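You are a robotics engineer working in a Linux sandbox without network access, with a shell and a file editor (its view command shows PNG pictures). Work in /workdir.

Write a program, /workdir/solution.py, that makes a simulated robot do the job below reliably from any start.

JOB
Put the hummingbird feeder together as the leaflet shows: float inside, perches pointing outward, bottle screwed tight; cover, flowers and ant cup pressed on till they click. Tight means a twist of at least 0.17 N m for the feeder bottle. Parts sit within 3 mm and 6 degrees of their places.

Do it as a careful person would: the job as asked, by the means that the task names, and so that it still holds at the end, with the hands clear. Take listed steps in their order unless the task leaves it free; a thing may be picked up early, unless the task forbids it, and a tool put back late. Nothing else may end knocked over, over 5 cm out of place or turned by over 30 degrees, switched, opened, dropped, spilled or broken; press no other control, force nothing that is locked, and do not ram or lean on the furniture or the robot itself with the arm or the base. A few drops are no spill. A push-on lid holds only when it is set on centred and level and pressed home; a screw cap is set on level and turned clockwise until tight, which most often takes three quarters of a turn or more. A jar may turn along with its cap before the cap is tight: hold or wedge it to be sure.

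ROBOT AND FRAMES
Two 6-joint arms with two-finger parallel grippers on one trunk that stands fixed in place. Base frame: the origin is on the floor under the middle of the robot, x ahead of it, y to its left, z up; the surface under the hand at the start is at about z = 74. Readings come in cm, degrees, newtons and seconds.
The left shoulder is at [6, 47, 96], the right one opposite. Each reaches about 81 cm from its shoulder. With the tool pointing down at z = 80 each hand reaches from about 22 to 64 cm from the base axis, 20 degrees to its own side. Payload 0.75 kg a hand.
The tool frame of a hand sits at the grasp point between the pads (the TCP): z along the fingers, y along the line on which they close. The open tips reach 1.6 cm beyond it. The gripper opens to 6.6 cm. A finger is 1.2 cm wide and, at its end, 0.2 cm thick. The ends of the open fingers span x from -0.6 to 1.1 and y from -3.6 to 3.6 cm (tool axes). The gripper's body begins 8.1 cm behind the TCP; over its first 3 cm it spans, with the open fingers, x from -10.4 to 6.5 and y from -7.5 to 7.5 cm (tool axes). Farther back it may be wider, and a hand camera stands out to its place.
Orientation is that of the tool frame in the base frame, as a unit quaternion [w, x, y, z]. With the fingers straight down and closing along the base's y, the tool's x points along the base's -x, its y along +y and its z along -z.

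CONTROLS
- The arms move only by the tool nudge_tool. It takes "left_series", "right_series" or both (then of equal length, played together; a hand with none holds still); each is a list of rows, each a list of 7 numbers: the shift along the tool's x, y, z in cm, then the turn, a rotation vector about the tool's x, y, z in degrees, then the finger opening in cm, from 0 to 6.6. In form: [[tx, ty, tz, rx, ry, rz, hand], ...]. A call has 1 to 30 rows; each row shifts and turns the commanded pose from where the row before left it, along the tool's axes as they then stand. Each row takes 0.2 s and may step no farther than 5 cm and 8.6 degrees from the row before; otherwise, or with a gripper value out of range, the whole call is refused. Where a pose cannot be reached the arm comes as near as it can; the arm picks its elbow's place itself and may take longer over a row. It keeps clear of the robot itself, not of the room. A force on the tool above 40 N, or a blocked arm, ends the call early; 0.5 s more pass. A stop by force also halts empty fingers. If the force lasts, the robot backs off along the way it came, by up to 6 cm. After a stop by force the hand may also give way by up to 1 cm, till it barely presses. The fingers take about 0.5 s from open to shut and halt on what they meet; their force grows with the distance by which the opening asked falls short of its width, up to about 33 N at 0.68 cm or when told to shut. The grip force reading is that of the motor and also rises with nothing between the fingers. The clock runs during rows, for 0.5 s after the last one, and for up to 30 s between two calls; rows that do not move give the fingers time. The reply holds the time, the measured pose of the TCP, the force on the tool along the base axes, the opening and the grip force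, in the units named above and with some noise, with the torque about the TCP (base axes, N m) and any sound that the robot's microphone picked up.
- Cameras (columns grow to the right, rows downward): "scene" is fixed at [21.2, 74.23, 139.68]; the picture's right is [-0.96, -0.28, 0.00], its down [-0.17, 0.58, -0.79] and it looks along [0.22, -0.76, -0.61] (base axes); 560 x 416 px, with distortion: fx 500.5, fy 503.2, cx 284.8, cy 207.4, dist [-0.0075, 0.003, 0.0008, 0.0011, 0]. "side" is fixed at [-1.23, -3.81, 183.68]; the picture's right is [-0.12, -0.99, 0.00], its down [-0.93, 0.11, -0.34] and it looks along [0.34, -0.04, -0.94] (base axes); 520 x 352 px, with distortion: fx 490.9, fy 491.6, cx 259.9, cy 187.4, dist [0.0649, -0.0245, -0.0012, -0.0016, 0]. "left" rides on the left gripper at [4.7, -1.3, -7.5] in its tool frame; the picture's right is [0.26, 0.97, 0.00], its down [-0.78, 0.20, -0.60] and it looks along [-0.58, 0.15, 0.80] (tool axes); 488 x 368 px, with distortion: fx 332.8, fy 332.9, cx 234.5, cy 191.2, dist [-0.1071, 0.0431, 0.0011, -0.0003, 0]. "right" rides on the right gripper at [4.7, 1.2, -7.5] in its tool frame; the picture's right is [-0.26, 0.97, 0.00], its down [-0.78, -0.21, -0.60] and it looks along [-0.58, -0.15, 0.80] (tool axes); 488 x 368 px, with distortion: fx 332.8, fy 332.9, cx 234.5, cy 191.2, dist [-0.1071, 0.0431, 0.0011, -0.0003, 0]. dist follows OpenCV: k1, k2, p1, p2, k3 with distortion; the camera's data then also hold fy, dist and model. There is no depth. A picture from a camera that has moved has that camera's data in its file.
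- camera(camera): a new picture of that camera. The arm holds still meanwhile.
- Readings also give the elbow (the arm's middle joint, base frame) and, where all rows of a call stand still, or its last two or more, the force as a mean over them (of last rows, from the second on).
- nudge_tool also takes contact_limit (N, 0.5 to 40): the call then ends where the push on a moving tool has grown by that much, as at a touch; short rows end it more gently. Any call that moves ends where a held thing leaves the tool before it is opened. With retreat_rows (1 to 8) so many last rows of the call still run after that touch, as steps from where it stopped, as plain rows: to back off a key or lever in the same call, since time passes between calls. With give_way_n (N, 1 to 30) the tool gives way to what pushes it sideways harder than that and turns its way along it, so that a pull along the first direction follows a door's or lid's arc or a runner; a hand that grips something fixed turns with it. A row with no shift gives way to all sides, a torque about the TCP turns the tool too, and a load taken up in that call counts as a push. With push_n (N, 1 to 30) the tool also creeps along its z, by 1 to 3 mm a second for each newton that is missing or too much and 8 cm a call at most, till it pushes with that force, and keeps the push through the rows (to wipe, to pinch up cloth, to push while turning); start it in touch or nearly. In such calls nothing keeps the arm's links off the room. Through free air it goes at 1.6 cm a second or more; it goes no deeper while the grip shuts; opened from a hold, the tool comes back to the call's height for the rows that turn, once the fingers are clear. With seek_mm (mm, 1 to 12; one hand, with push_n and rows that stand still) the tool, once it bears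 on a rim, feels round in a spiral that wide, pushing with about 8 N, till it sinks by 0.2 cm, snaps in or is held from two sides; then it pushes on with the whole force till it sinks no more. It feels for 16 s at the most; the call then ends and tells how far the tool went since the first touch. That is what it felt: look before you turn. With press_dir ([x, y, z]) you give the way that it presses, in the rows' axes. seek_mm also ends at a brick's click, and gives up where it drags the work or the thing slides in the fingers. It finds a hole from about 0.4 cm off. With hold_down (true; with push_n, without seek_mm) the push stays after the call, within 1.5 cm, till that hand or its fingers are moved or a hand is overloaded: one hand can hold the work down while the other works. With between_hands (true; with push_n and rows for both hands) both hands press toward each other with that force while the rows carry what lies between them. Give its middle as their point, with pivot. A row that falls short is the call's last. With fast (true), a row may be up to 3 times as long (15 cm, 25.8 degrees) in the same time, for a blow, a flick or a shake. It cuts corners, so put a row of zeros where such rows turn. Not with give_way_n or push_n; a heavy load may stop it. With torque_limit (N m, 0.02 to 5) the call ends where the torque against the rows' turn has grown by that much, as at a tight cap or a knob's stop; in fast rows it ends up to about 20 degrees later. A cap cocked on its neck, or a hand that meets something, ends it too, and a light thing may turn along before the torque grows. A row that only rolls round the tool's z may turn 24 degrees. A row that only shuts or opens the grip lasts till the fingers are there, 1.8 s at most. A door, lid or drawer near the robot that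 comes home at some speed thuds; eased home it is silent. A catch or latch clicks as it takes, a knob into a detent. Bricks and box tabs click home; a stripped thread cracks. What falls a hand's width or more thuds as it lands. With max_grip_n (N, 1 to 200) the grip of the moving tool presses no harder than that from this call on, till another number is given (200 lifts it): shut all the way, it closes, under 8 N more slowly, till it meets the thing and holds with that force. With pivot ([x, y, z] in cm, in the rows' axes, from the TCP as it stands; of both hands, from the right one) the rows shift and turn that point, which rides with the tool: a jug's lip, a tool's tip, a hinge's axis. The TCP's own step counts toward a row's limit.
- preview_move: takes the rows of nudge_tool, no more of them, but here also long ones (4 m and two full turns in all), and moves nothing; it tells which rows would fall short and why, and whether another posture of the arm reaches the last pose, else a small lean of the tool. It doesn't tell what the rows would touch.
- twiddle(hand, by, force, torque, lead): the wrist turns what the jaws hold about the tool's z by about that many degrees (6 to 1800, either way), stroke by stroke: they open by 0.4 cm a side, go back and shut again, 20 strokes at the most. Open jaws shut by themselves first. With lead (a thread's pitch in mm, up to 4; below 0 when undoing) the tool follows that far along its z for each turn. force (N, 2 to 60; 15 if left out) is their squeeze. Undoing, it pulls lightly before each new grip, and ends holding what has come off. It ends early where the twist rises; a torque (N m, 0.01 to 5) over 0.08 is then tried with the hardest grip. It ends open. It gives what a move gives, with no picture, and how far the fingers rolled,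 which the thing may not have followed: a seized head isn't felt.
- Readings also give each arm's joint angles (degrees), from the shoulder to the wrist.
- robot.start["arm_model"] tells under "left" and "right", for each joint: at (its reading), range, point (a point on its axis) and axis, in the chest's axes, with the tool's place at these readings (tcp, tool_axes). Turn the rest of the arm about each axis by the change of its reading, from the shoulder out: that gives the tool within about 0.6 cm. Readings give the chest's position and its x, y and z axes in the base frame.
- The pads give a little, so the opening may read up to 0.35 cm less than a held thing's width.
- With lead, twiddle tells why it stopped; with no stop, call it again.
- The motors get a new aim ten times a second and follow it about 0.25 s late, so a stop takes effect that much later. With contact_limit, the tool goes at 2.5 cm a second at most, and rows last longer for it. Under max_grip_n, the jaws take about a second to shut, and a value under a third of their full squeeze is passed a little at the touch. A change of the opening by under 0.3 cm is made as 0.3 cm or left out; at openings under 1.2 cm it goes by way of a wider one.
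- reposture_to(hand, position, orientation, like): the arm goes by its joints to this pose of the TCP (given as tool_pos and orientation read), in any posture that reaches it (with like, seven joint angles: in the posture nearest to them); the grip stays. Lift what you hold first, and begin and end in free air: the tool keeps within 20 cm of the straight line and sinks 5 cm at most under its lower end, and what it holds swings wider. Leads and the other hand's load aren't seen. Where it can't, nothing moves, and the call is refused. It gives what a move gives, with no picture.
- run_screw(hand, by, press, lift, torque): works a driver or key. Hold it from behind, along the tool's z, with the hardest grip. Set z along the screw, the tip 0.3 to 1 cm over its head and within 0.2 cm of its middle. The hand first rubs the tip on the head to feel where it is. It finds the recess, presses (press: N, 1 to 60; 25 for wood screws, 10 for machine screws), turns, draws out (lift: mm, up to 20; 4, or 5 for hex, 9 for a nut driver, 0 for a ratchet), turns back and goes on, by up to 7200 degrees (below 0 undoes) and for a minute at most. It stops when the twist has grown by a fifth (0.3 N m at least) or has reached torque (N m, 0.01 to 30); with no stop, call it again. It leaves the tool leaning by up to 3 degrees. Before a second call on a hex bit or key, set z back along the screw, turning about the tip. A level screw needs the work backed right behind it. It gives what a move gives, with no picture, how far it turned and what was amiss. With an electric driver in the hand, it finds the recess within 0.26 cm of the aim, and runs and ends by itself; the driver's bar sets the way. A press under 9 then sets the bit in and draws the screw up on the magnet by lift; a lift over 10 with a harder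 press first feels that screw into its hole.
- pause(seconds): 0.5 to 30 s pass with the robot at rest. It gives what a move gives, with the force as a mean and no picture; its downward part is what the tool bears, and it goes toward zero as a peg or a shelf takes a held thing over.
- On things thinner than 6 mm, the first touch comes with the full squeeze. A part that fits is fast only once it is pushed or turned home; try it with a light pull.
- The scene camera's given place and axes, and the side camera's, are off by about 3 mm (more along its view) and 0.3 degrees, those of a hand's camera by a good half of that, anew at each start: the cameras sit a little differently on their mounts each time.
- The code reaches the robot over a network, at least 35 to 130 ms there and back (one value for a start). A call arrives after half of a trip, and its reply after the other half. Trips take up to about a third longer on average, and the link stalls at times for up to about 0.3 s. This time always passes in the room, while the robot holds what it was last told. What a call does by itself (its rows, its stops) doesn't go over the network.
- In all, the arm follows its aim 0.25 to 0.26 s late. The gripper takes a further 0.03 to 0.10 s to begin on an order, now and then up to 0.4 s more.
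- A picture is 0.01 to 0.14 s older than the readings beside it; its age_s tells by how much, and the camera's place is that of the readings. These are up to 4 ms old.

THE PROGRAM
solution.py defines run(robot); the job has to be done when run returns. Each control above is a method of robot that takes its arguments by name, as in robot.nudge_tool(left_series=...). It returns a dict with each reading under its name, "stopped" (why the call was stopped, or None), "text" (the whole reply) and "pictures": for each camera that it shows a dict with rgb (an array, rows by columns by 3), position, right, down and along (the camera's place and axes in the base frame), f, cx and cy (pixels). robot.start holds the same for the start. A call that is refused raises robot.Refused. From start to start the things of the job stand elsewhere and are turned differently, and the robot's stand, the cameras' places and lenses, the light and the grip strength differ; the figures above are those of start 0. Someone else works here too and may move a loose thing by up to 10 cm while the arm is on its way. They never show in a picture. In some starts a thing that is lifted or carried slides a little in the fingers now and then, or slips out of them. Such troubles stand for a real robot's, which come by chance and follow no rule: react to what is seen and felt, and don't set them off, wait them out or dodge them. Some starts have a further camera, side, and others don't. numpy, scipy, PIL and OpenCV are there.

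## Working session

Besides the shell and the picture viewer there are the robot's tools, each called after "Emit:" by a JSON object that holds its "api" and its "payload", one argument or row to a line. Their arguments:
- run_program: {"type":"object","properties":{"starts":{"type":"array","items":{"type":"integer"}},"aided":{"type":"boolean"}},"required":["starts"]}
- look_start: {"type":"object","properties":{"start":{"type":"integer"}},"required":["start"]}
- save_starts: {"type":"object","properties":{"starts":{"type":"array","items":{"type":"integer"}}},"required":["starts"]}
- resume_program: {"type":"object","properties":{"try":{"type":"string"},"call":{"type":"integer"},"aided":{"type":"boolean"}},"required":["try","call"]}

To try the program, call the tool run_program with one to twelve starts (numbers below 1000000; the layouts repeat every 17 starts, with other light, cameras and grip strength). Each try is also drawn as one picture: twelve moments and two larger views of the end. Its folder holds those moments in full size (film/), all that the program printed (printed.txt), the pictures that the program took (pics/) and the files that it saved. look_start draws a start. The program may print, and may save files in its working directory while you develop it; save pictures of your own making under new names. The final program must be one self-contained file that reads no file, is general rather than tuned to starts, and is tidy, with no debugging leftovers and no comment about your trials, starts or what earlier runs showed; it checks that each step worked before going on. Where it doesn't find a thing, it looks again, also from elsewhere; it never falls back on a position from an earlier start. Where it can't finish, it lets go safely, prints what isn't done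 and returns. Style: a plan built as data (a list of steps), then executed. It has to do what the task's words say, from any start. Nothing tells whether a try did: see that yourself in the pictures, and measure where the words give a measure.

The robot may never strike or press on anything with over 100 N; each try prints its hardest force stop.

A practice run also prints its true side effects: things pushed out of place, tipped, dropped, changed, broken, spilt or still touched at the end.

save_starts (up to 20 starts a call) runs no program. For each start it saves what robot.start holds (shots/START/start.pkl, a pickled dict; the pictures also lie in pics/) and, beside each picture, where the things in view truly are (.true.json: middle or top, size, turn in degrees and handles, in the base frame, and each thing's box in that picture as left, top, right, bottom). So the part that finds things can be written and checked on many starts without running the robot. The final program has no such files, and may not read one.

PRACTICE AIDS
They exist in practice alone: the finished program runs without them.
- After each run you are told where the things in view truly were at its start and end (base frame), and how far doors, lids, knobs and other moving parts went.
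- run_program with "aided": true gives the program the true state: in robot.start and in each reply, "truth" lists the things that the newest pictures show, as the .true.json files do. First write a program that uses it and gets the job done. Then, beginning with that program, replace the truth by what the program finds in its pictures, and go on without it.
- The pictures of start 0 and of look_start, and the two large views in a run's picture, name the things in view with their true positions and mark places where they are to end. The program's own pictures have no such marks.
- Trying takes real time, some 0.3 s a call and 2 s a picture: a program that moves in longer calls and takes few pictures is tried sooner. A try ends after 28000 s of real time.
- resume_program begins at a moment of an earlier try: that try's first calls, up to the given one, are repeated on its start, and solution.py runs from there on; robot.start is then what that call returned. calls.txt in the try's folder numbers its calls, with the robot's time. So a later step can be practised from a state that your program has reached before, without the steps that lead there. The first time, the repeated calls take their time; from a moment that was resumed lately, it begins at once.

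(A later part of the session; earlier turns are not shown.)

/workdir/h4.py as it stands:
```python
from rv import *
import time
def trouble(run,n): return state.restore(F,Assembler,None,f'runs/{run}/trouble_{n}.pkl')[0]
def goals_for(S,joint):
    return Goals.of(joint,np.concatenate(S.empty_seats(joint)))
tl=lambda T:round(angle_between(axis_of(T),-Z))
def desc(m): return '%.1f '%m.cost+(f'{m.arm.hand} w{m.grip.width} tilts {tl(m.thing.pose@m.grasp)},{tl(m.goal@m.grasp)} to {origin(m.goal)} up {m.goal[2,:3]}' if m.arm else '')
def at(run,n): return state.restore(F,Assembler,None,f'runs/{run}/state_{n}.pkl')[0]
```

```bash
cd /workdir && ls && wc -l src/*.py && cat dry.py && cat scratch/dev_solution.py && cat exp.py
```

```text
__pycache__
a.txt
b.txt
build.sh
c1.py
cal1.py
cal2.py
cal_004_start13.pkl
cl.py
cov.py
data.py
dev.py
dry.py
e1.py
e2.py
e3.py
ed.py
ex.py
exp.py
fake.py
feeder.py
fr1.py
fr2.py
fr3.py
g1.py
g2.py
g3.py
geo.py
h1.py
h2.py
h3.py
h4.py
k1.py
k2.py
k3.py
k4.py
lg.sh
lib.py
mont.py
o1.py
o2.py
o3.py
o4.py
o5.py
o6.py
o7.py
o8.py
ov.py
p1.py
pics
plot.py
q1.py
q2.py
q3.py
q4.py
rp.py
runs
rv.py
scratch
sets.pkl
sh1.py
sh2.py
shots
solution.py
src
st2.py
start0
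state.py
stats.py
t1.py
tools_up.py
view
vis.py
  145 src/00_geometry.py
  190 src/10_parts.py
  229 src/20_arm.py
  203 src/30_vision.py
  197 src/35_recognition.py
   50 src/40_calibration.py
  128 src/50_room.py
  219 src/60_scene.py
  259 src/70_planner.py
  171 src/80_skills.py
  229 src/90_assembly.py
 2020 total
"""dry.py run... : plans the whole job offline from the state after the survey (no physics); 'mix' = random new layouts"""
import os; os.environ['OMP_NUM_THREADS']=os.environ['OPENBLAS_NUM_THREADS']='1'
from h4 import *
def first_state(r):
    f=sorted(glob.glob(f'runs/{r}/state_*.pkl'),key=lambda s:int(s.split('_')[-1][:-4]))[1]
    return state.restore(F,Assembler,None,f)[0]
def teleport(S,arm,pose):
    q=arm.solve(pose)
    if np.isnan(q).any(): raise Trouble('unreachable')
    S.route(arm,q); arm.q=q
def carry(S,m,lift):
    arm,t=m.arm,m.thing
    for a in S.arms:
        if a is not arm: a.gap=OPEN; teleport(S,a,shift([30,55*a.side,102])@DOWN)
    arm.gap=m.grip.gap; teleport(S,arm,t.pose@m.grasp@shift(-HOVER*Z)); arm.q=arm.solve(t.pose@m.grasp); t.give_to(arm); arm.gap=m.grip.width
    arm.q=arm.solve(shift(3*Z)@arm.pose); teleport(S,arm,shift(lift*Z)@m.goal@m.grasp); arm.q=arm.solve(m.goal@m.grasp); t.give_to(None); arm.q=arm.solve(arm.pose@shift(-HOVER*Z))
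def dry(S):
    out=[]
    def mount(j,n):
        for _ in range(8):
            if len(S.mounted(j.kind))>=n: return
            g=goals_for(S,j); m=S.next_move(S.loose(j.kind),g); t=m.thing
            out.append('%s%s%d/%d%s'%(j.kind.name[:3],m.arm.hand[0].upper(),tl(t.pose@m.grasp),tl(m.goal@m.grasp),'' if m.rest is None else '>'))
            carry(S,m,3 if m.rest is not None else g.lift)
            if m.rest is None: t.give_to(S.feeder)
            else: t.pose=m.rest
        raise Trouble('endless')
    try:
        for step in PLAN[1:]:
            a=step.action
            if a is Assembler.mount: mount(step.arguments[0],(step.arguments+(1,))[1])
            elif a is Assembler.close_base:
                mount(COVER_ON_BASE,1); S.things=[t for t in S.things if t.holder is not S.feeder]; S.cover_seat=COVER_ON_BASE.seats[0]; S.feeder.kind=covered_base(S.cover_seat)
            elif a is Assembler.bring_within_reach:
                j,later,gain=(step.arguments+((),1)[len(step.arguments)-1:]); m=S.better_site(j,later)
                if m.cost<=-gain: out.append('[%.0f %s %d/%d ->%.0f,%.0f]'%(m.cost,m.arm.hand[0].upper(),tl(m.thing.pose@m.grasp),tl(m.goal@m.grasp),*m.goal[:2,3])); carry(S,m,3)
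            elif a is Assembler.tighten_bottle:
                arm=min(S.arms,key=lambda arm:distance_from(arm,S.feeder.centre)); out.append('screw%.0f'%distance_from(arm,S.feeder.centre))
                for h in (OVER_BOTTLE,LOW_ON_BOTTLE):
                    q=arm.solve(S.feeder.pose@shift(h*Z)@about_z(72)@DOWN); q=q[np.isfinite(q[:,0])]
                    if len(q)<55: raise Trouble('screw unreachable')
                    c=S.clearance(arm,q,OPEN,S.obstacles(S.feeder)).min()
                    if c<.5: out.append('TIGHT%.1f'%c)
    except Trouble as e: out.append('!!! %s (%s)'%(e,step.name))
    return ' '.join(out)
if __name__=='__main__':
    for r in sys.argv[1:]:
        S=first_state(r); t0=time.time(); c=S.feeder.centre
        print(r,'base %.0f,%.0f'%(c[0],c[1]),dry(S),'%.0fs'%(time.time()-t0),flush=True)
import sys; sys.path.insert(0,'/workdir')
from exp import *
def run(robot): full(robot)
"""helpers for experiments on the robot"""
import os; os.environ['OMP_NUM_THREADS']=os.environ['OPENBLAS_NUM_THREADS']='1'
import sys; sys.path.insert(0,'/workdir')
from dev import *
import feeder as F, state, traceback
from feeder import *
def show(v,g=.7): return np.uint8(np.clip(255*(np.maximum(v.image,0)/255)**g,0,255)).copy()
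def overlay(im,v,pose,solids,col=(0,255,255)):
    p,n=v.outline(pose,solids)
    for x,y in project(v.lens,p):
        if 0<=y<im.shape[0]-1 and 0<=x<im.shape[1]-1: im[int(round(y)),int(round(x))]=col
def instrument(cls,P):
    """log calls of the main methods; save overlays of each picture with the state after it was used"""
    os.makedirs('ov',exist_ok=True); last=[]
    def draw(S):
        if last:
            v,n=last[0]; im=show(v)
            for t in S.things:
                if t.kind not in BLOCKS and norm(t.centre-origin(v.camera))<45 and apply(inv(v.camera),t.centre)[0,2]>3:
                    pose=v.arm.tool(v.q)@inv(v.arm.pose)@t.pose if t.is_on(v.arm) else t.pose
                    for sol in [t.kind.solids]+list(t.kind.patches.values()): overlay(im,v,pose,sol,(255,0,255) if t.is_on(v.arm) else (0,255,255))
            cv2.imwrite('ov/%03d.png'%n,im[...,::-1])
    def err(th):
        name={'feeder':'base'}.get(th.kind.name,th.kind.name); ts=[t for t in P.truth or [] if NAMES.get(t['name'])==name]
        if not ts: return ''
        c=apply(th.pose,np.array({'perch':[1.4,0,-.75],'bottle':[0,0,6.35],'ant cup':[0,0,1.9],'base':[0,0,1.3]}.get(name,th.kind.looks.centre)))[0]
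        t=min(ts,key=lambda t:norm(c-t['centre'])); return 'ERR %s tilt %.0f/%s'%((c-t['centre']).round(1),angle_between(axis_of(th.pose),Z),t['tilt'])
    def wrap(name):
        f=getattr(cls,name)
        def g(S,*a,**k):
            th=next((x for x in a if isinstance(x,Thing)),None); before=th.pose if th else None
            r=f(S,*a,**k)
            if name=='photograph': last[:]=[(r,P.n)]; draw(S)
            elif name=='search': F.SCORE='score %.2f share %.2f pts %d'%(r.score,r.share,r.points)
            elif name in('next_move','better_site'):
                m=r; tl=lambda T:round(angle_between(axis_of(T),-Z))
                P.note('MOVE',name,'%.1f'%m.cost,*((m.thing.kind.name,m.arm.hand,'w',m.grip.width,'tilts',tl(m.thing.pose@m.grasp),tl(m.goal@m.grasp),'from',m.thing.centre,'up',m.thing.pose[2,:3],'to',origin(m.goal),'RELAY' if m.rest is not None else '') if m.arm else ()))
            else:
                P.note(name,th.kind.name,r if name in('locate','sits') else '%.2f/%d'%(r.share,r.points),twist_to(before,th.pose),F.SCORE if name=='locate' else F.LAST if name=='sits' else '',err(th)); draw(S)
            return r
        setattr(cls,name,g)
    for n in ('photograph','locate','measure_held','sits','search','next_move','better_site'): wrap(n)
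    F.SCORE=F.LAST=''; ofit=F.fit
    def fit(*a,**k):
        m=ofit(*a,**k); F.LAST='share %.2f pts %d'%(m.share,m.points); return m
    F.fit=fit
    osink=cls.sink; olean=Arm.lean; trace=[]
    def lean(s,goal,force):
        olean(s,goal,force)
        if trace: trace.append('%d:%.2f,%.2f,%.2f/%.0f'%(force,*(-s.miss(trace[0])),s.force[2]))
    Arm.lean=lean
    def sink(arm,home,joint):
        trace[:]=[home]
        try: r=osink(arm,home,joint); P.note('SINK %.2f snapped %d'%r,' '.join(trace[1:])); return r
        finally: trace.clear()
    cls.sink=staticmethod(sink); ostroke=cls.stroke
    def stroke(S,arm):
        r=ostroke(S,arm); P.note('STROKE %.0f %.2f z %.2f'%(*r,arm.pose[2,3])); return r
    cls.stroke=stroke; ogrip=Arm.grip
    def grip(s,o):
        ogrip(s,o)
        if o==0: P.note('grip',s.hand,s.gap,s.force,s.reply[s.hand+'_grasp_force'])
    Arm.grip=grip
    osend=Arm.send
    def send(s,rows,**k):
        r=osend(s,rows,**k)
        odd={a:b for a,b in r.items() if not a.startswith(('left_','right_','chest','left joints allow','right joints allow')) and a not in('text','pictures','clock','truth','stops so far') and not a.startswith('stopped in') and b is not None}
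        if odd and odd!={'heard':'snap'}: P.note('  send',s.hand,len(rows),{a:(np.round(b,2) if a=='press_dir' else b) for a,b in k.items()},'gap',s.gap,'F',r[s.hand+'_force'],'T',r[s.hand+'_ft_torque'],odd)
        return r
    Arm.send=send
def rel(S,thing):
    """thing in the feeder's frame"""
    T=inv(S.feeder.pose)@thing.pose; return np.r_[origin(T),rotvec(T)]
def checkpoint(S,P,name,extra=None):
    state.save(F,S,f'state_{P.n}.pkl',extra); P.note('CHECKPOINT',name,P.n)

def resumed(cls,P,run,n):
    S,extra=state.restore(F,cls,P,f'/workdir/runs/{run}/state_{n}.pkl'); P.n=n; return S,extra

def full(robot,resume=None,first=None):
    """the plan with checkpoints; resume=(run,call)"""
    P=Proxy(robot); instrument(Assembler,P); S=Assembler(P); i0=0
    if resume: S,i0=resumed(Assembler,P,*resume)
    def pr(*a): P.note('PRINT',*a)
    F.print=pr; count=[]; osucc=F.succeeds
    def succeeds(robot,action,*a):
        r=osucc(robot,action,*a)
        if not r:
            state.save(F,S,f'trouble_{P.n}.pkl',i); count.append(i)
            if count.count(i)>3 or P.clock>1500: raise RuntimeError('enough')
        return r
    F.succeeds=succeeds
    try:
        for i,step in list(enumerate(PLAN))[i0 if first is None else first:]:
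            P.note('STEP',i,step.name); state.save(F,S,f'state_{P.n}.pkl',i)
            if not carry_out(P,S,step): P.note('FAILED'); print('FAILED',step.name); carry_out(P,S,PLAN[-1]); return
            if i==0: P.note('found',[(t.kind.name[:3],*t.centre[:2].round().tolist()) for t in S.things])
        P.note('DONE'); print('done')
    except Exception: P.note(traceback.format_exc()); print('CRASH',PLAN[i].name,traceback.format_exc()[-60:])
```

```bash
cd /workdir && cat src/00_geometry.py src/10_parts.py src/20_arm.py
```

```text
"""Assembles the hummingbird feeder with two arms and their hand cameras.

Lengths are in cm, angles in degrees; poses are 4 x 4 matrices in the base frame.
"""
import itertools
from collections import Counter
from dataclasses import dataclass, field
from functools import cache

import cv2
import numpy as np
from scipy.spatial.transform import Rotation

X, Y, Z = np.eye(3)
TABLE = 74.0
OPEN = 6.6


class Trouble(Exception):
    """A move or a step did not work out."""


# ---------------------------------------------------------------- geometry

def norm(v):
    return np.linalg.norm(v, axis=-1)


def unit(v):
    return v / (norm(v)[..., None] + 1e-12)


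def angle_between(a, b):
    return np.degrees(np.arccos(np.clip((unit(a) * unit(b)).sum(-1), -1, 1)))


def rot(vector):
    """The poses that turn by these rotation vectors."""
    vector = np.asarray(vector, float)
    poses = np.tile(np.eye(4), vector.shape[:-1] + (1, 1))
    turned = Rotation.from_rotvec(np.radians(vector).reshape(-1, 3)).as_matrix()
    poses[..., :3, :3] = turned.reshape(vector.shape + (3,))
    return poses


def rotvec(poses):
    turned = Rotation.from_matrix(poses[..., :3, :3].reshape(-1, 3, 3))
    return np.degrees(turned.as_rotvec()).reshape(poses.shape[:-2] + (3,))


def turn(axis, angle):
    return rot(np.multiply.outer(angle, axis))


def shift(vector):
    vector = np.asarray(vector, float)
    poses = np.tile(np.eye(4), vector.shape[:-1] + (1, 1))
    poses[..., :3, 3] = vector
    return poses


def pose_from(axes, position):
    pose = shift(position)
    pose[:3, :3] = Rotation.from_matrix(np.transpose(axes)).as_matrix()
    return pose


def origin(pose):
    return pose[..., :3, 3]


def axis_of(pose):
    return pose[..., :3, 2]


def inv(pose):
    return np.linalg.inv(pose)


def apply(pose, points):
    return points @ np.swapaxes(pose[..., :3, :3], -1, -2) + pose[..., None, :3, 3]


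def twisted(pose, twist):
    """The pose shifted by twist[:3] and turned about its origin by twist[3:]."""
    return shift(origin(pose) + twist[..., :3]) @ rot(twist[..., 3:]) @ shift(-origin(pose)) @ pose


def twist_to(pose, goal):
    return np.concatenate([origin(goal) - origin(pose), rotvec(goal @ inv(pose))], -1)


def aligned(pose, have, want):
    """The pose turned about its origin by the least turn that brings one direction to another."""
    return twisted(pose, np.r_[0, 0, 0, unit(np.cross(have, want)) * angle_between(have, want)])


def grid(*axes):
    return np.array(list(itertools.product(*axes)), float)


def box(xs, ys, zs):
    return grid(xs, ys, zs)


def bevelled(xs, ys, zs, bevel):
    limits = np.array([xs, ys, zs], float)
    return np.vstack([box(*limits + np.outer(1 - axis, [bevel, -bevel])) for axis in np.eye(3)])


def lathe(*profile, sides=32):
    """Corner points of a round solid with this profile of (radius, height)."""
    around = np.linspace(0, 2 * np.pi, sides, endpoint=False)
    return np.vstack([np.c_[r * np.cos(around), r * np.sin(around), np.full(sides, z)] for r, z in profile])


def about_z(count):
    return turn(Z, np.arange(count) * 360 / count)


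def around(solid, count):
    return list(apply(about_z(count), solid))


FACES = np.vstack([unit(lathe((1, -1), (1, 0), (1, 1), sides=16)), Z, -Z])


class Shape:
    """A union of convex solids, each given by its corner points."""

    def __init__(self, solids):
        self.solids = solids
        self.points = np.vstack(solids)
        self.support = np.array([(solid @ FACES.T).max(0) for solid in solids])
        self.low, self.high = self.points.min(0), self.points.max(0)
        self.centre = (self.low + self.high) / 2
        self.radius = norm(self.points - self.centre).max()

    def distance(self, points):
        """Signed distance of the points; beyond a few cm only a lower bound."""
        distance = np.maximum(points - self.high, self.low - points).max(-1)
        near = distance < 5
        heights = points[near] @ FACES.T
        distance[near] = np.min([(heights - support).max(-1) for support in self.support], 0)
        return distance
# ---------------------------------------------------------------- the parts

@dataclass(eq=False)
class Grip:
    """A place to pinch a part: the fingers close through `centre` along one of the `axes`.

    Their tips reach `depth` past it, from any side in steps of `step` degrees.
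    A grip that is not `firm` serves to carry a part, but not to push it into its seat.
    """
    centre: tuple
    axes: list
    width: float
    depth: float
    cost: float = 0.0
    step: float = 7.5
    firm: bool = True

    @property
    def gap(self):
        return min(self.width + (1.3 if self.firm else 0.9), OPEN)


@dataclass(eq=False)
class Kind:
    """What a kind of thing looks like, how it can lie and how it can be held.

    `rests` are the turns in which it lies on a table, the usual one first; `topples` pairs further
    turns in which it may be let go with those in which it then comes to rest.
    """
    name: str
    colour: str
    solids: list
    count: int = 1
    symmetry: int = 0
    patches: dict = field(default_factory=dict)
    rests: list = field(default_factory=lambda: [np.eye(4)])
    topples: list = field(default_factory=list)
    grips: list = field(default_factory=list)
    bulk: list = None

    def __post_init__(self):
        self.looks = Shape(self.solids)
        self.bulk = Shape(self.bulk or self.solids)
        steady = [rest for rest in self.rests if apply(rest, self.bulk.points)[:, 2].max() < 8]
        self.drops = [(rest, rest) for rest in steady] + self.topples


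ANY_WAY = list(about_z(24)[:12, :3, 1])
LUGS = around(box((5.7, 8.4), (-0.89, 0.89), (0, 1.8)), 4)

BASE = Kind(
    'base', 'red', [lathe((5.96, 0), (5.99, 2.6), sides=64)] + LUGS, symmetry=4,
    patches={'dark': around(box((7.07, 7.94), (-0.435, 0.435), [1.8]), 4)},
    bulk=[lathe((5.9, 0), (5.9, 0.3)), lathe((0.2, 0), (0.2, 2.6))] + LUGS
    + around(box((5.6, 5.98), (-1.15, 1.15), (0, 2.6)), 16))

FLOAT_ASLANT = turn(Y, 132.8)
FLOAT = Kind(
    'float', 'white', [lathe((1.9, 0), (2.1, 0.2), (2.1, 0.33)), lathe((0.74, 0.3), (0.74, 1.8))],
    patches={'dark': [lathe((0.4, 1.76), sides=24)]},
    rests=[np.eye(4), FLOAT_ASLANT, turn(Y, 180)],
    topples=[(turn(Y, 35), np.eye(4)), (turn(Y, 60), np.eye(4)), (turn(Y, 110), FLOAT_ASLANT)],
    grips=[Grip((0, 0, 1.3), ANY_WAY, 1.45, 0.55), Grip((0, 0, 0.25), ANY_WAY, 4.2, 0.55, cost=2, firm=False)])

COVER = Kind(
    'cover', 'red', [lathe((6.2, 0.75), (6.2, 1.07), sides=64), lathe((1.95, 0.7), (1.95, 3.0)),
                     lathe((5.55, 0), (5.55, 0.7), sides=64)], symmetry=4,
    patches={'dark': around(lathe((0.414, 1.07), sides=24) + 4.3 * X, 4)},
    grips=[Grip((0, 0, 2.3), ANY_WAY, 3.9, 0.7)])

FLOWER_DOWN = turn(Y, 68) @ turn(Z, 36)
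FLOWER = Kind(
    'flower', 'yellow', [lathe((0.72, 0.92), (0.72, 2.4), sides=16), lathe((0.34, 0), (0.39, 0.1), (0.39, 1), sides=16)]
    + around(lathe((0.58, 2.12), (0.58, 2.47), sides=16) + 0.725 * X, 5), count=4, symmetry=5,
    patches={'dark': [lathe((0.19, 2.5), sides=16)]},
    rests=[np.eye(4), FLOWER_DOWN, turn(Y, 180)],
    topples=[(turn(Y, 30) @ FLOWER_DOWN, FLOWER_DOWN)],
    grips=[Grip((0, 0, 2.3), list(about_z(10)[:5, :3, 0]), 2.48, 0.6),
           Grip((0, 0, 2.3), list(about_z(10)[:5, :3, 1]), 2.54, 0.6, cost=0.5),
           Grip((0, 0, 1.35), list(about_z(10)[:5, :3, 1]), 1.42, 0.35, cost=2, firm=False)])

NOSE_DOWN, NOSE_UP, ON_SIDE = turn(Y, 37.8), turn(Y, -90), turn(Y, -17) @ turn(X, [90, -90])
PERCH = Kind(
    'perch', 'green', [bevelled((-0.68, 0.68), (-0.68, 0.68), (-0.8, 0.8), 0.07),
                       bevelled((-0.39, 0.39), (-0.39, 0.39), (-2.3, 0), 0.05),
                       apply(shift(0.32 * Z) @ turn(Y, 90), lathe((0.205, 0), (0.205, 3.31), sides=12)),
                       apply(shift([3.31, 0, 0.32]) @ turn(X, 90), lathe((0.21, -1.5), (0.21, 1.5), sides=12))],
    count=4, symmetry=1,
    rests=[NOSE_DOWN, turn(X, 180), NOSE_UP, *ON_SIDE],
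    topples=[(turn(Y, pitch), NOSE_DOWN) for pitch in (10, -14, 60)] + [(turn(Y, -112), NOSE_UP)],
    grips=[Grip((0, 0, 0), [Y], 1.3, 0.5, step=5),
           Grip((0, 0, 0), [Y], 1.3, 0.1, cost=1, step=10, firm=False),
           Grip((0, 0, -1.65), [X, Y], 0.75, 0.25, cost=2, step=10, firm=False),
           Grip((1.9, 0, 0.32), list(turn(X, np.arange(0, 180, 15))[:, :3, 1]), 0.4, 0.4, cost=3.5, step=15, firm=False)])

BOTTLE = Kind(
    'bottle', 'pink', [lathe((1.15, 2.1), (2.28, 3.34), (2.58, 3.95), (2.58, 10.8), (2.25, 11.34), (1.47, 11.7))],
    patches={'red': [lathe((1.57, 11.58), (1.57, 11.68)), lathe((0.48, 11.7), (0.48, 12.68), sides=16)],
             'white': [lathe((1.24, 0), (1.24, 2.1))]},
    bulk=[lathe((1.4, 2.25), (2.6, 3.6), (2.6, 11.2), (1.55, 11.8)), lathe((1.27, 0), (1.27, 2.3)),
          lathe((0.46, 11.7), (0.46, 12.7))],
    rests=[np.eye(4), turn(Y, 90)],
    grips=[Grip((0, 0, height), ANY_WAY, 5.2, 0.9) for height in (7.0, 8.5, 10.0)])

CUP = Kind(
    'ant cup', 'red', [lathe((2.3, 0), (2.3, 1.86))],
    bulk=[lathe((2.3, 0), (2.3, 1.86)), lathe((0.9, 0), (0.9, 2.4), (0.6, 3.2), (0.1, 3.7))],
    rests=[np.eye(4), turn(Y, 141), turn(Y, 90)],
    topples=[(turn(Y, 45), np.eye(4))],
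    grips=[Grip((0, 0, 1.1), ANY_WAY, 4.6, 0.6)])


def covered_base(seat):
    """The base with the cover pressed on in this pose, as one kind of thing."""
    def seated(solids):
        return [apply(seat, solid) for solid in solids]

    return Kind('feeder', 'red', BASE.solids + seated(COVER.solids[:2]), symmetry=4,
                patches={'dark': BASE.patches['dark'] + seated(COVER.patches['dark'] + [lathe((1.35, 3.0))])},
                grips=[Grip(apply(seat, np.array(grip.centre))[0], grip.axes, grip.width, grip.depth) for grip in COVER.grips])


PARTS = [BASE, COVER, BOTTLE, CUP, FLOWER, PERCH, FLOAT]

BLOCKS = [Kind('block', 'tan', [box((-length / 2, length / 2), (-width / 2, width / 2), (0, height))], symmetry=2)
          for length, width, height in ((20, 7, 1.8), (16, 4, 1.6), (7, 7, 1.8))]


@dataclass(eq=False)
class Joint:
    """How a kind of part is put on.

    It may sit in any of the `seats`, which are given on the base or on the cover, in any of `spins` turns;
    it goes `depth` deep and is pressed with `force` newtons at the most.
    """
    kind: Kind
    seats: np.ndarray
    spins: int
    depth: float
    force: float
    clicks: bool = False
    on_cover: bool = False

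    def has_entered(self, height):
        return height < max(self.depth - 0.4, 0.6 * self.depth)


FLOAT_ON_PIN = Joint(FLOAT, shift([0.4 * Z]), 24, 2.2, 0)
COVER_ON_BASE = Joint(COVER, shift([2.02 * Z]), 4, 0.65, 32, clicks=True)
FLOWER_IN_COVER = Joint(FLOWER, about_z(4) @ shift([4.3, 0, 0.15]), 20, 0.92, 27, clicks=True, on_cover=True)
PERCH_IN_LUG = Joint(PERCH, about_z(4) @ shift([7.5, 0, 2.57]), 1, 1.52, 8)
BOTTLE_IN_NECK = Joint(BOTTLE, shift([3.95 * Z]), 24, 1.07, 5)
CUP_ON_STUD = Joint(CUP, shift([14.86 * Z]), 24, 1.0, 32, clicks=True)


class Thing:
    """A thing in the room. Its place is kept relative to what holds it: a hand, a part, or nothing."""

    def __init__(self, kind, pose):
        self.kind, self.holder, self.place, self.lost = kind, None, pose, False

    @property
    def pose(self):
        return self.place if self.holder is None else self.holder.pose @ self.place

    @pose.setter
    def pose(self, pose):
        self.place = pose if self.holder is None else inv(self.holder.pose) @ pose

    @property
    def centre(self):
        return apply(self.pose, self.kind.looks.centre)[0]

    @property
    def lies_oddly(self):
        return self.kind is not BOTTLE and angle_between(self.pose[2, :3], self.kind.rests[0][2, :3]) > 15

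    def give_to(self, holder):
        pose, self.holder = self.pose, holder
        self.pose = pose

    def is_on(self, other):
        return self is other or self.holder is other or isinstance(self.holder, Thing) and self.holder.is_on(other)

    def distance(self, points):
        return self.kind.bulk.distance(apply(inv(self.pose), points))


def fixture(name, xs, ys, zs, pose=np.eye(4)):
    return Thing(Kind(name, None, [box(xs, ys, zs)]), pose)
# ---------------------------------------------------------------- the arms

LINKS = [(Z, (0, 0, 0)), (Y, (6, 0, 30)), (Y, (0, 0, 30)), (Z, (0, 0, 0)), (Y, (0, 0, 0)), (Z, (0, 0, 20))]
JOINT_LOW = np.array([-120, -70, 22, -165, 14, -168])
JOINT_HIGH = np.array([120, 66, 160, 165, 120, 168])
DOWN = turn(Y, 180)
PAD = np.array([0.28, 0, 1.55])
STIFFNESS = np.array([5, 4.9, 7.5, 5, 8, 5])
JERKY = np.array([0, 0, 0.5, 0.5, 0, 0.5])
CALIBRATION_SPREAD = np.repeat([2.5, 2.5, 0.15, 0.2, 0.05], 3)


def finger(gap, side, z):
    """Cross-section of a finger at this z of the tool."""
    root = np.clip((PAD[2] - z) / 6.05, 0, 1)
    across = gap / 2 + np.array([0.25 * root, 0.25 + 2.45 * root])
    return grid(np.linspace(-0.3 - 0.75 * root, 0.87 + 1.25 * root, 3), side * across, [z])


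HAND_BODY = np.vstack([
    grid((-3.5, -1, 1.5), np.linspace(-7.5, 7.5, 7), (-10.8, -8.1)),
    grid((3.8, 6.5), (-2.5, 0, 2.5), (-10, -6.5)),
    grid((-10.4, -8.2, -6), (-2.4, 2.4), (-11, -8.5)),
    grid((-13.5, -10, -6), (-2.4, 2.4), (-16, -11.3)),
    grid((-4, 0, 4), (-4, 4), (-23, -20, -17, -14))])


@cache
def finger_points(gap):
    levels = (*np.linspace(1.6, -2, 11), -2.6, -3.4, -4.5, -6.2)
    return np.vstack([finger(gap, side, z) for side in (-1, 1) for z in levels])


class Arm:
    """One arm with its hand camera.

    Joint angles are always those that the motors read. `error` holds what separates them from the
    truth: six joint offsets, the camera's shift and turn on its mount, and a shift of the shoulder.
    """

    def __init__(self, robot, hand):
        self.robot, self.hand = robot, hand
        self.side = 1 if hand == 'left' else -1
        self.shoulder = np.array([6, 47 * self.side, 96.0])
        self.mount = pose_from(np.array([[0.256 * self.side, 0.9666, 0], [-0.776, 0.205 * self.side, -0.5965],
                                         [-0.5765, 0.1525 * self.side, 0.8026]]), [4.7, -1.25 * self.side, -7.57])
        lens = robot.start['pictures'][hand]
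        self.lens = np.array([[lens['f'], 0, lens['cx']], [0, lens['fy'], lens['cy']], [0, 0, 1]])
        self.picture_size = np.array(lens['rgb'].shape[1::-1])
        self.cast = np.ones(3, np.float32)
        self.error, self.strained, self.tip = np.zeros(15), np.zeros(6), PAD
        self.sounds = Counter()
        self.read(robot.start)
        self.opening = min(self.gap, OPEN)
        self.aim = self.q - np.mean(self.play(self.q), 0)

    # kinematics

    def chain(self, q):
        """The nominal frames of the six joints and of the tool."""
        frames = [shift(self.shoulder)]
        for (axis, link), angle in zip(LINKS, np.moveaxis(q, -1, 0)):
            frames.append(frames[-1] @ turn(axis, angle) @ shift(link))
        return frames

    def angles(self, pose):
        """The nominal joint angles for a pose of the tool; NaN where it is out of reach."""
        wrist = origin(pose) - 20 * axis_of(pose) - self.shoulder
        upper, bend, span = np.hypot(6, 30), np.arctan2(6, 30), norm(wrist)
        with np.errstate(invalid='ignore'):
            lean = np.arctan2(norm(wrist[..., :2]), wrist[..., 2]) - np.arccos((36 + span ** 2) / (2 * upper * span))
            elbow = np.pi - np.arccos((upper ** 2 + 900 - span ** 2) / (60 * upper))
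        arm = np.degrees([np.arctan2(wrist[..., 1], wrist[..., 0]), lean - bend, elbow + bend])
        hand = turn(Y, -np.nan_to_num(arm[1] + arm[2])) @ turn(Z, -arm[0]) @ pose
        rest = np.degrees([np.arctan2(hand[..., 1, 2], hand[..., 0, 2]), np.arccos(np.clip(hand[..., 2, 2], -1, 1)),
                           np.arctan2(hand[..., 2, 1], -hand[..., 2, 0])])
        return np.moveaxis(np.concatenate([arm, rest]), 0, -1)

    def tool(self, q):
        return shift(self.error[12:]) @ self.chain(q + self.error[:6])[-1]

    def solve(self, pose):
        """The readings at which the tool truly has this pose; NaN where it is out of reach."""
        q = self.angles(shift(-self.error[12:]) @ pose) - self.error[:6]
        return np.where(((q > JOINT_LOW) & (q < JOINT_HIGH)).all(-1)[..., None], q, np.nan)

    @property
    def pose(self):
        return self.tool(self.q)

    @property
    def eye(self):
        """The camera's pose in the tool's frame."""
        return self.mount @ shift(self.error[6:9]) @ rot(self.error[9:12])

    def error_effects(self, q, point):
        """How each entry of `error` shifts and turns a point that rides with the camera."""
        frames = self.chain(q + self.error[:6])
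        camera = frames[-1] @ self.eye
        hinges = [(frame[:3, :3] @ axis, origin(frame)) for frame, (axis, _) in zip(frames, LINKS)]
        hinges += [(axis, origin(camera)) for axis in camera[:3, :3].T]
        turns = [np.r_[np.radians(np.cross(axis, point - at)), axis] for axis, at in hinges]
        shifts = [np.r_[axis, 0, 0, 0] for axis in (*camera[:3, :3].T, X, Y, Z)]
        return np.array(turns[:6] + shifts[:3] + turns[6:] + shifts[3:]).T

    # motion

    @staticmethod
    def play(q):
        """How far each joint rests from its aim after rising and after falling: sag and friction."""
        reach = 30.6 * np.sin(np.radians(q[1] + 11.3)) + 30 * np.sin(np.radians(q[1] + q[2])) - 26
        return (np.array([-0.09, 0.25 + 0.01 * reach, 0.0, -0.13, -0.14, -0.1]),
                np.array([0.09, 1.0 + 0.043 * reach, 0.7, 0.13, 0.14, 0.1]))

    def read(self, reply):
        w, x, y, z = reply[self.hand + '_orientation']
        tool = pose_from(Rotation.from_quat([x, y, z, w]).as_matrix().T, reply[self.hand + '_tool_pos'])
        self.q = self.angles(tool)
        self.gap = reply[self.hand + '_finger_gap']
        self.force, self.torque = (np.array(reply[self.hand + name]) for name in ('_force', '_ft_torque'))
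        self.reply = reply

    def send(self, rows, **options):
        """Plays rows of six numbers with the present finger opening."""
        series = [[float(value) for value in (*row, self.opening)] for row in rows]
        self.read(self.robot.nudge_tool(**{self.hand + '_series': series}, **options))
        self.aim = np.clip(self.aim, *(self.q + self.strained - self.play(self.q)[::-1]))
        self.sounds.update(str(self.reply.get('heard')).split(', '))
        return self.reply

    def insist(self, rows):
        """Plays rows that have to run to their end."""
        reply = self.send(rows)
        if reply['stopped'] or any('out of reach' in key for key in reply):
            self.aim = self.q - np.mean(self.play(self.q), 0)
            raise Trouble(f"the {self.hand} arm was stopped: {reply['stopped'] or 'out of reach'}")

    def follow(self, path, stride=4.0):
        """Moves through the postures of a path, aiming past each by the play of the joints."""
        aims, at, heading = [self.aim], self.q, np.zeros(6)
        for q in path:
            moving = np.abs(q - at) > 0.03
            heading, at = np.where(moving, np.sign(q - at), heading), np.where(moving, q, at)
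            last, aim = aims[-1], np.where(moving, q - np.where(heading > 0, *self.play(q)), aims[-1])
            if not heading[1]:
                aim[1] = q[1] - np.mean(self.play(q), 0)[1]
            poses = self.chain(np.linspace(last, aim, 9))[-1]
            travel = 8 * twist_to(poses[:-1], poses[1:])
            count = max(norm(travel[:, :3]).max() / stride, norm(travel[:, 3:]).max() / 8, np.abs(aim - last).max() / 9)
            aims += list(np.linspace(last, aim, int(count) + 2)[1:])
        poses = self.chain(np.array(aims))[-1]
        steps = inv(poses[:-1]) @ poses[1:]
        rows = np.c_[origin(steps), rotvec(steps)]
        self.strained = np.zeros(6)
        for first in range(0, len(rows), 30):
            self.aim = aims[min(first + 30, len(rows))]
            self.insist(rows[first:first + 30])
        self.aim = np.where(heading != 0, self.q - np.where(heading > 0, *self.play(self.q)), self.aim)

    def line(self, goal):
        """Postures along the straight way of the tool to a pose."""
        travel = twist_to(self.pose, goal)
        count = int(max(norm(travel[:3]), norm(travel[3:]) / 4)) + 1
        return self.solve(twisted(self.pose, np.outer(np.arange(1, count + 1) / count, travel)))

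    def slide(self, goal):
        path = self.line(goal)
        if np.isnan(path).any():
            raise Trouble(f'the {self.hand} arm cannot reach that far')
        self.follow(path)

    def retreat(self, goal):
        """Slides toward a pose as far as the arm reaches."""
        path = self.line(goal)
        if np.isfinite(path[0, 0]):
            self.follow(path[np.isfinite(path[:, 0]).cumprod() > 0])

    def finely(self, goal, spared=JERKY):
        """A posture for a goal close by that spares the joints which move in jerks."""
        q = self.solve(goal)
        if np.isnan(q).any():
            raise Trouble(f'the {self.hand} arm cannot reach that far')
        posture = np.where(np.abs(q - self.q) < spared, self.q, q)
        for joints, axes in (([0, 1, 4], [0, 1, 2]), ([0, 4], [0, 1])):
            tip = apply(self.tool(posture), self.tip)[0]
            slopes, miss = self.error_effects(posture, tip)[np.ix_(axes, joints)], (apply(goal, self.tip)[0] - tip)[axes]
            posture[joints] += slopes.T @ np.linalg.solve(slopes @ slopes.T + 0.004 * np.eye(len(axes)), miss)
            if not -0.5 < posture[1] - self.q[1] < 0.05:
                break
            posture[1] = self.q[1]
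        return posture

    def miss(self, goal):
        return apply(goal, self.tip)[0] - apply(self.pose, self.tip)[0]

    def settle(self, goal, tolerance):
        """Corrects the place of the tip by the readings: sideways to this tolerance, in height only roughly."""
        for _ in range(5):
            miss = self.miss(goal)
            level = -0.2 < miss[2] < 0.35
            if level and norm(miss[:2]) < tolerance:
                return
            self.follow([self.finely(shift(-miss[2] * level * Z) @ goal, 2.5 * JERKY)])

    def lean(self, goal, force):
        """Aims at a pose close by in such a way that the tool presses down with this force if it is held there.

        Only the loaded joints are aimed further; a plain aim beyond the pose would tilt the wrist.
        """
        q = self.finely(goal)
        rising, falling = self.play(q)
        resting = (rising + falling) / 2 if force > 6 else np.clip(q - self.aim + self.strained, rising, falling)
        play = np.where(np.abs(q - self.q) < 0.03, resting, np.where(q > self.q, rising, falling))
        play[1] = rising[1]
        self.strained = -force * self.error_effects(q, origin(goal))[2, :6] * np.degrees(0.01) / STIFFNESS
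        aim = q - play + self.strained
        poses = self.chain(np.linspace(self.aim, aim, 3))[-1]
        steps = inv(poses[:-1]) @ poses[1:]
        self.insist(np.c_[origin(steps), rotvec(steps)])
        self.aim = aim

    def press(self, force):
        """Presses down where the tool is, building the force up in steps."""
        for share in (0.4, 0.8, 1):
            self.lean(self.pose, share * force)

    def grip(self, opening):
        self.opening = float(np.clip(opening, 0, OPEN))
        self.send(np.zeros((1, 6)))
```

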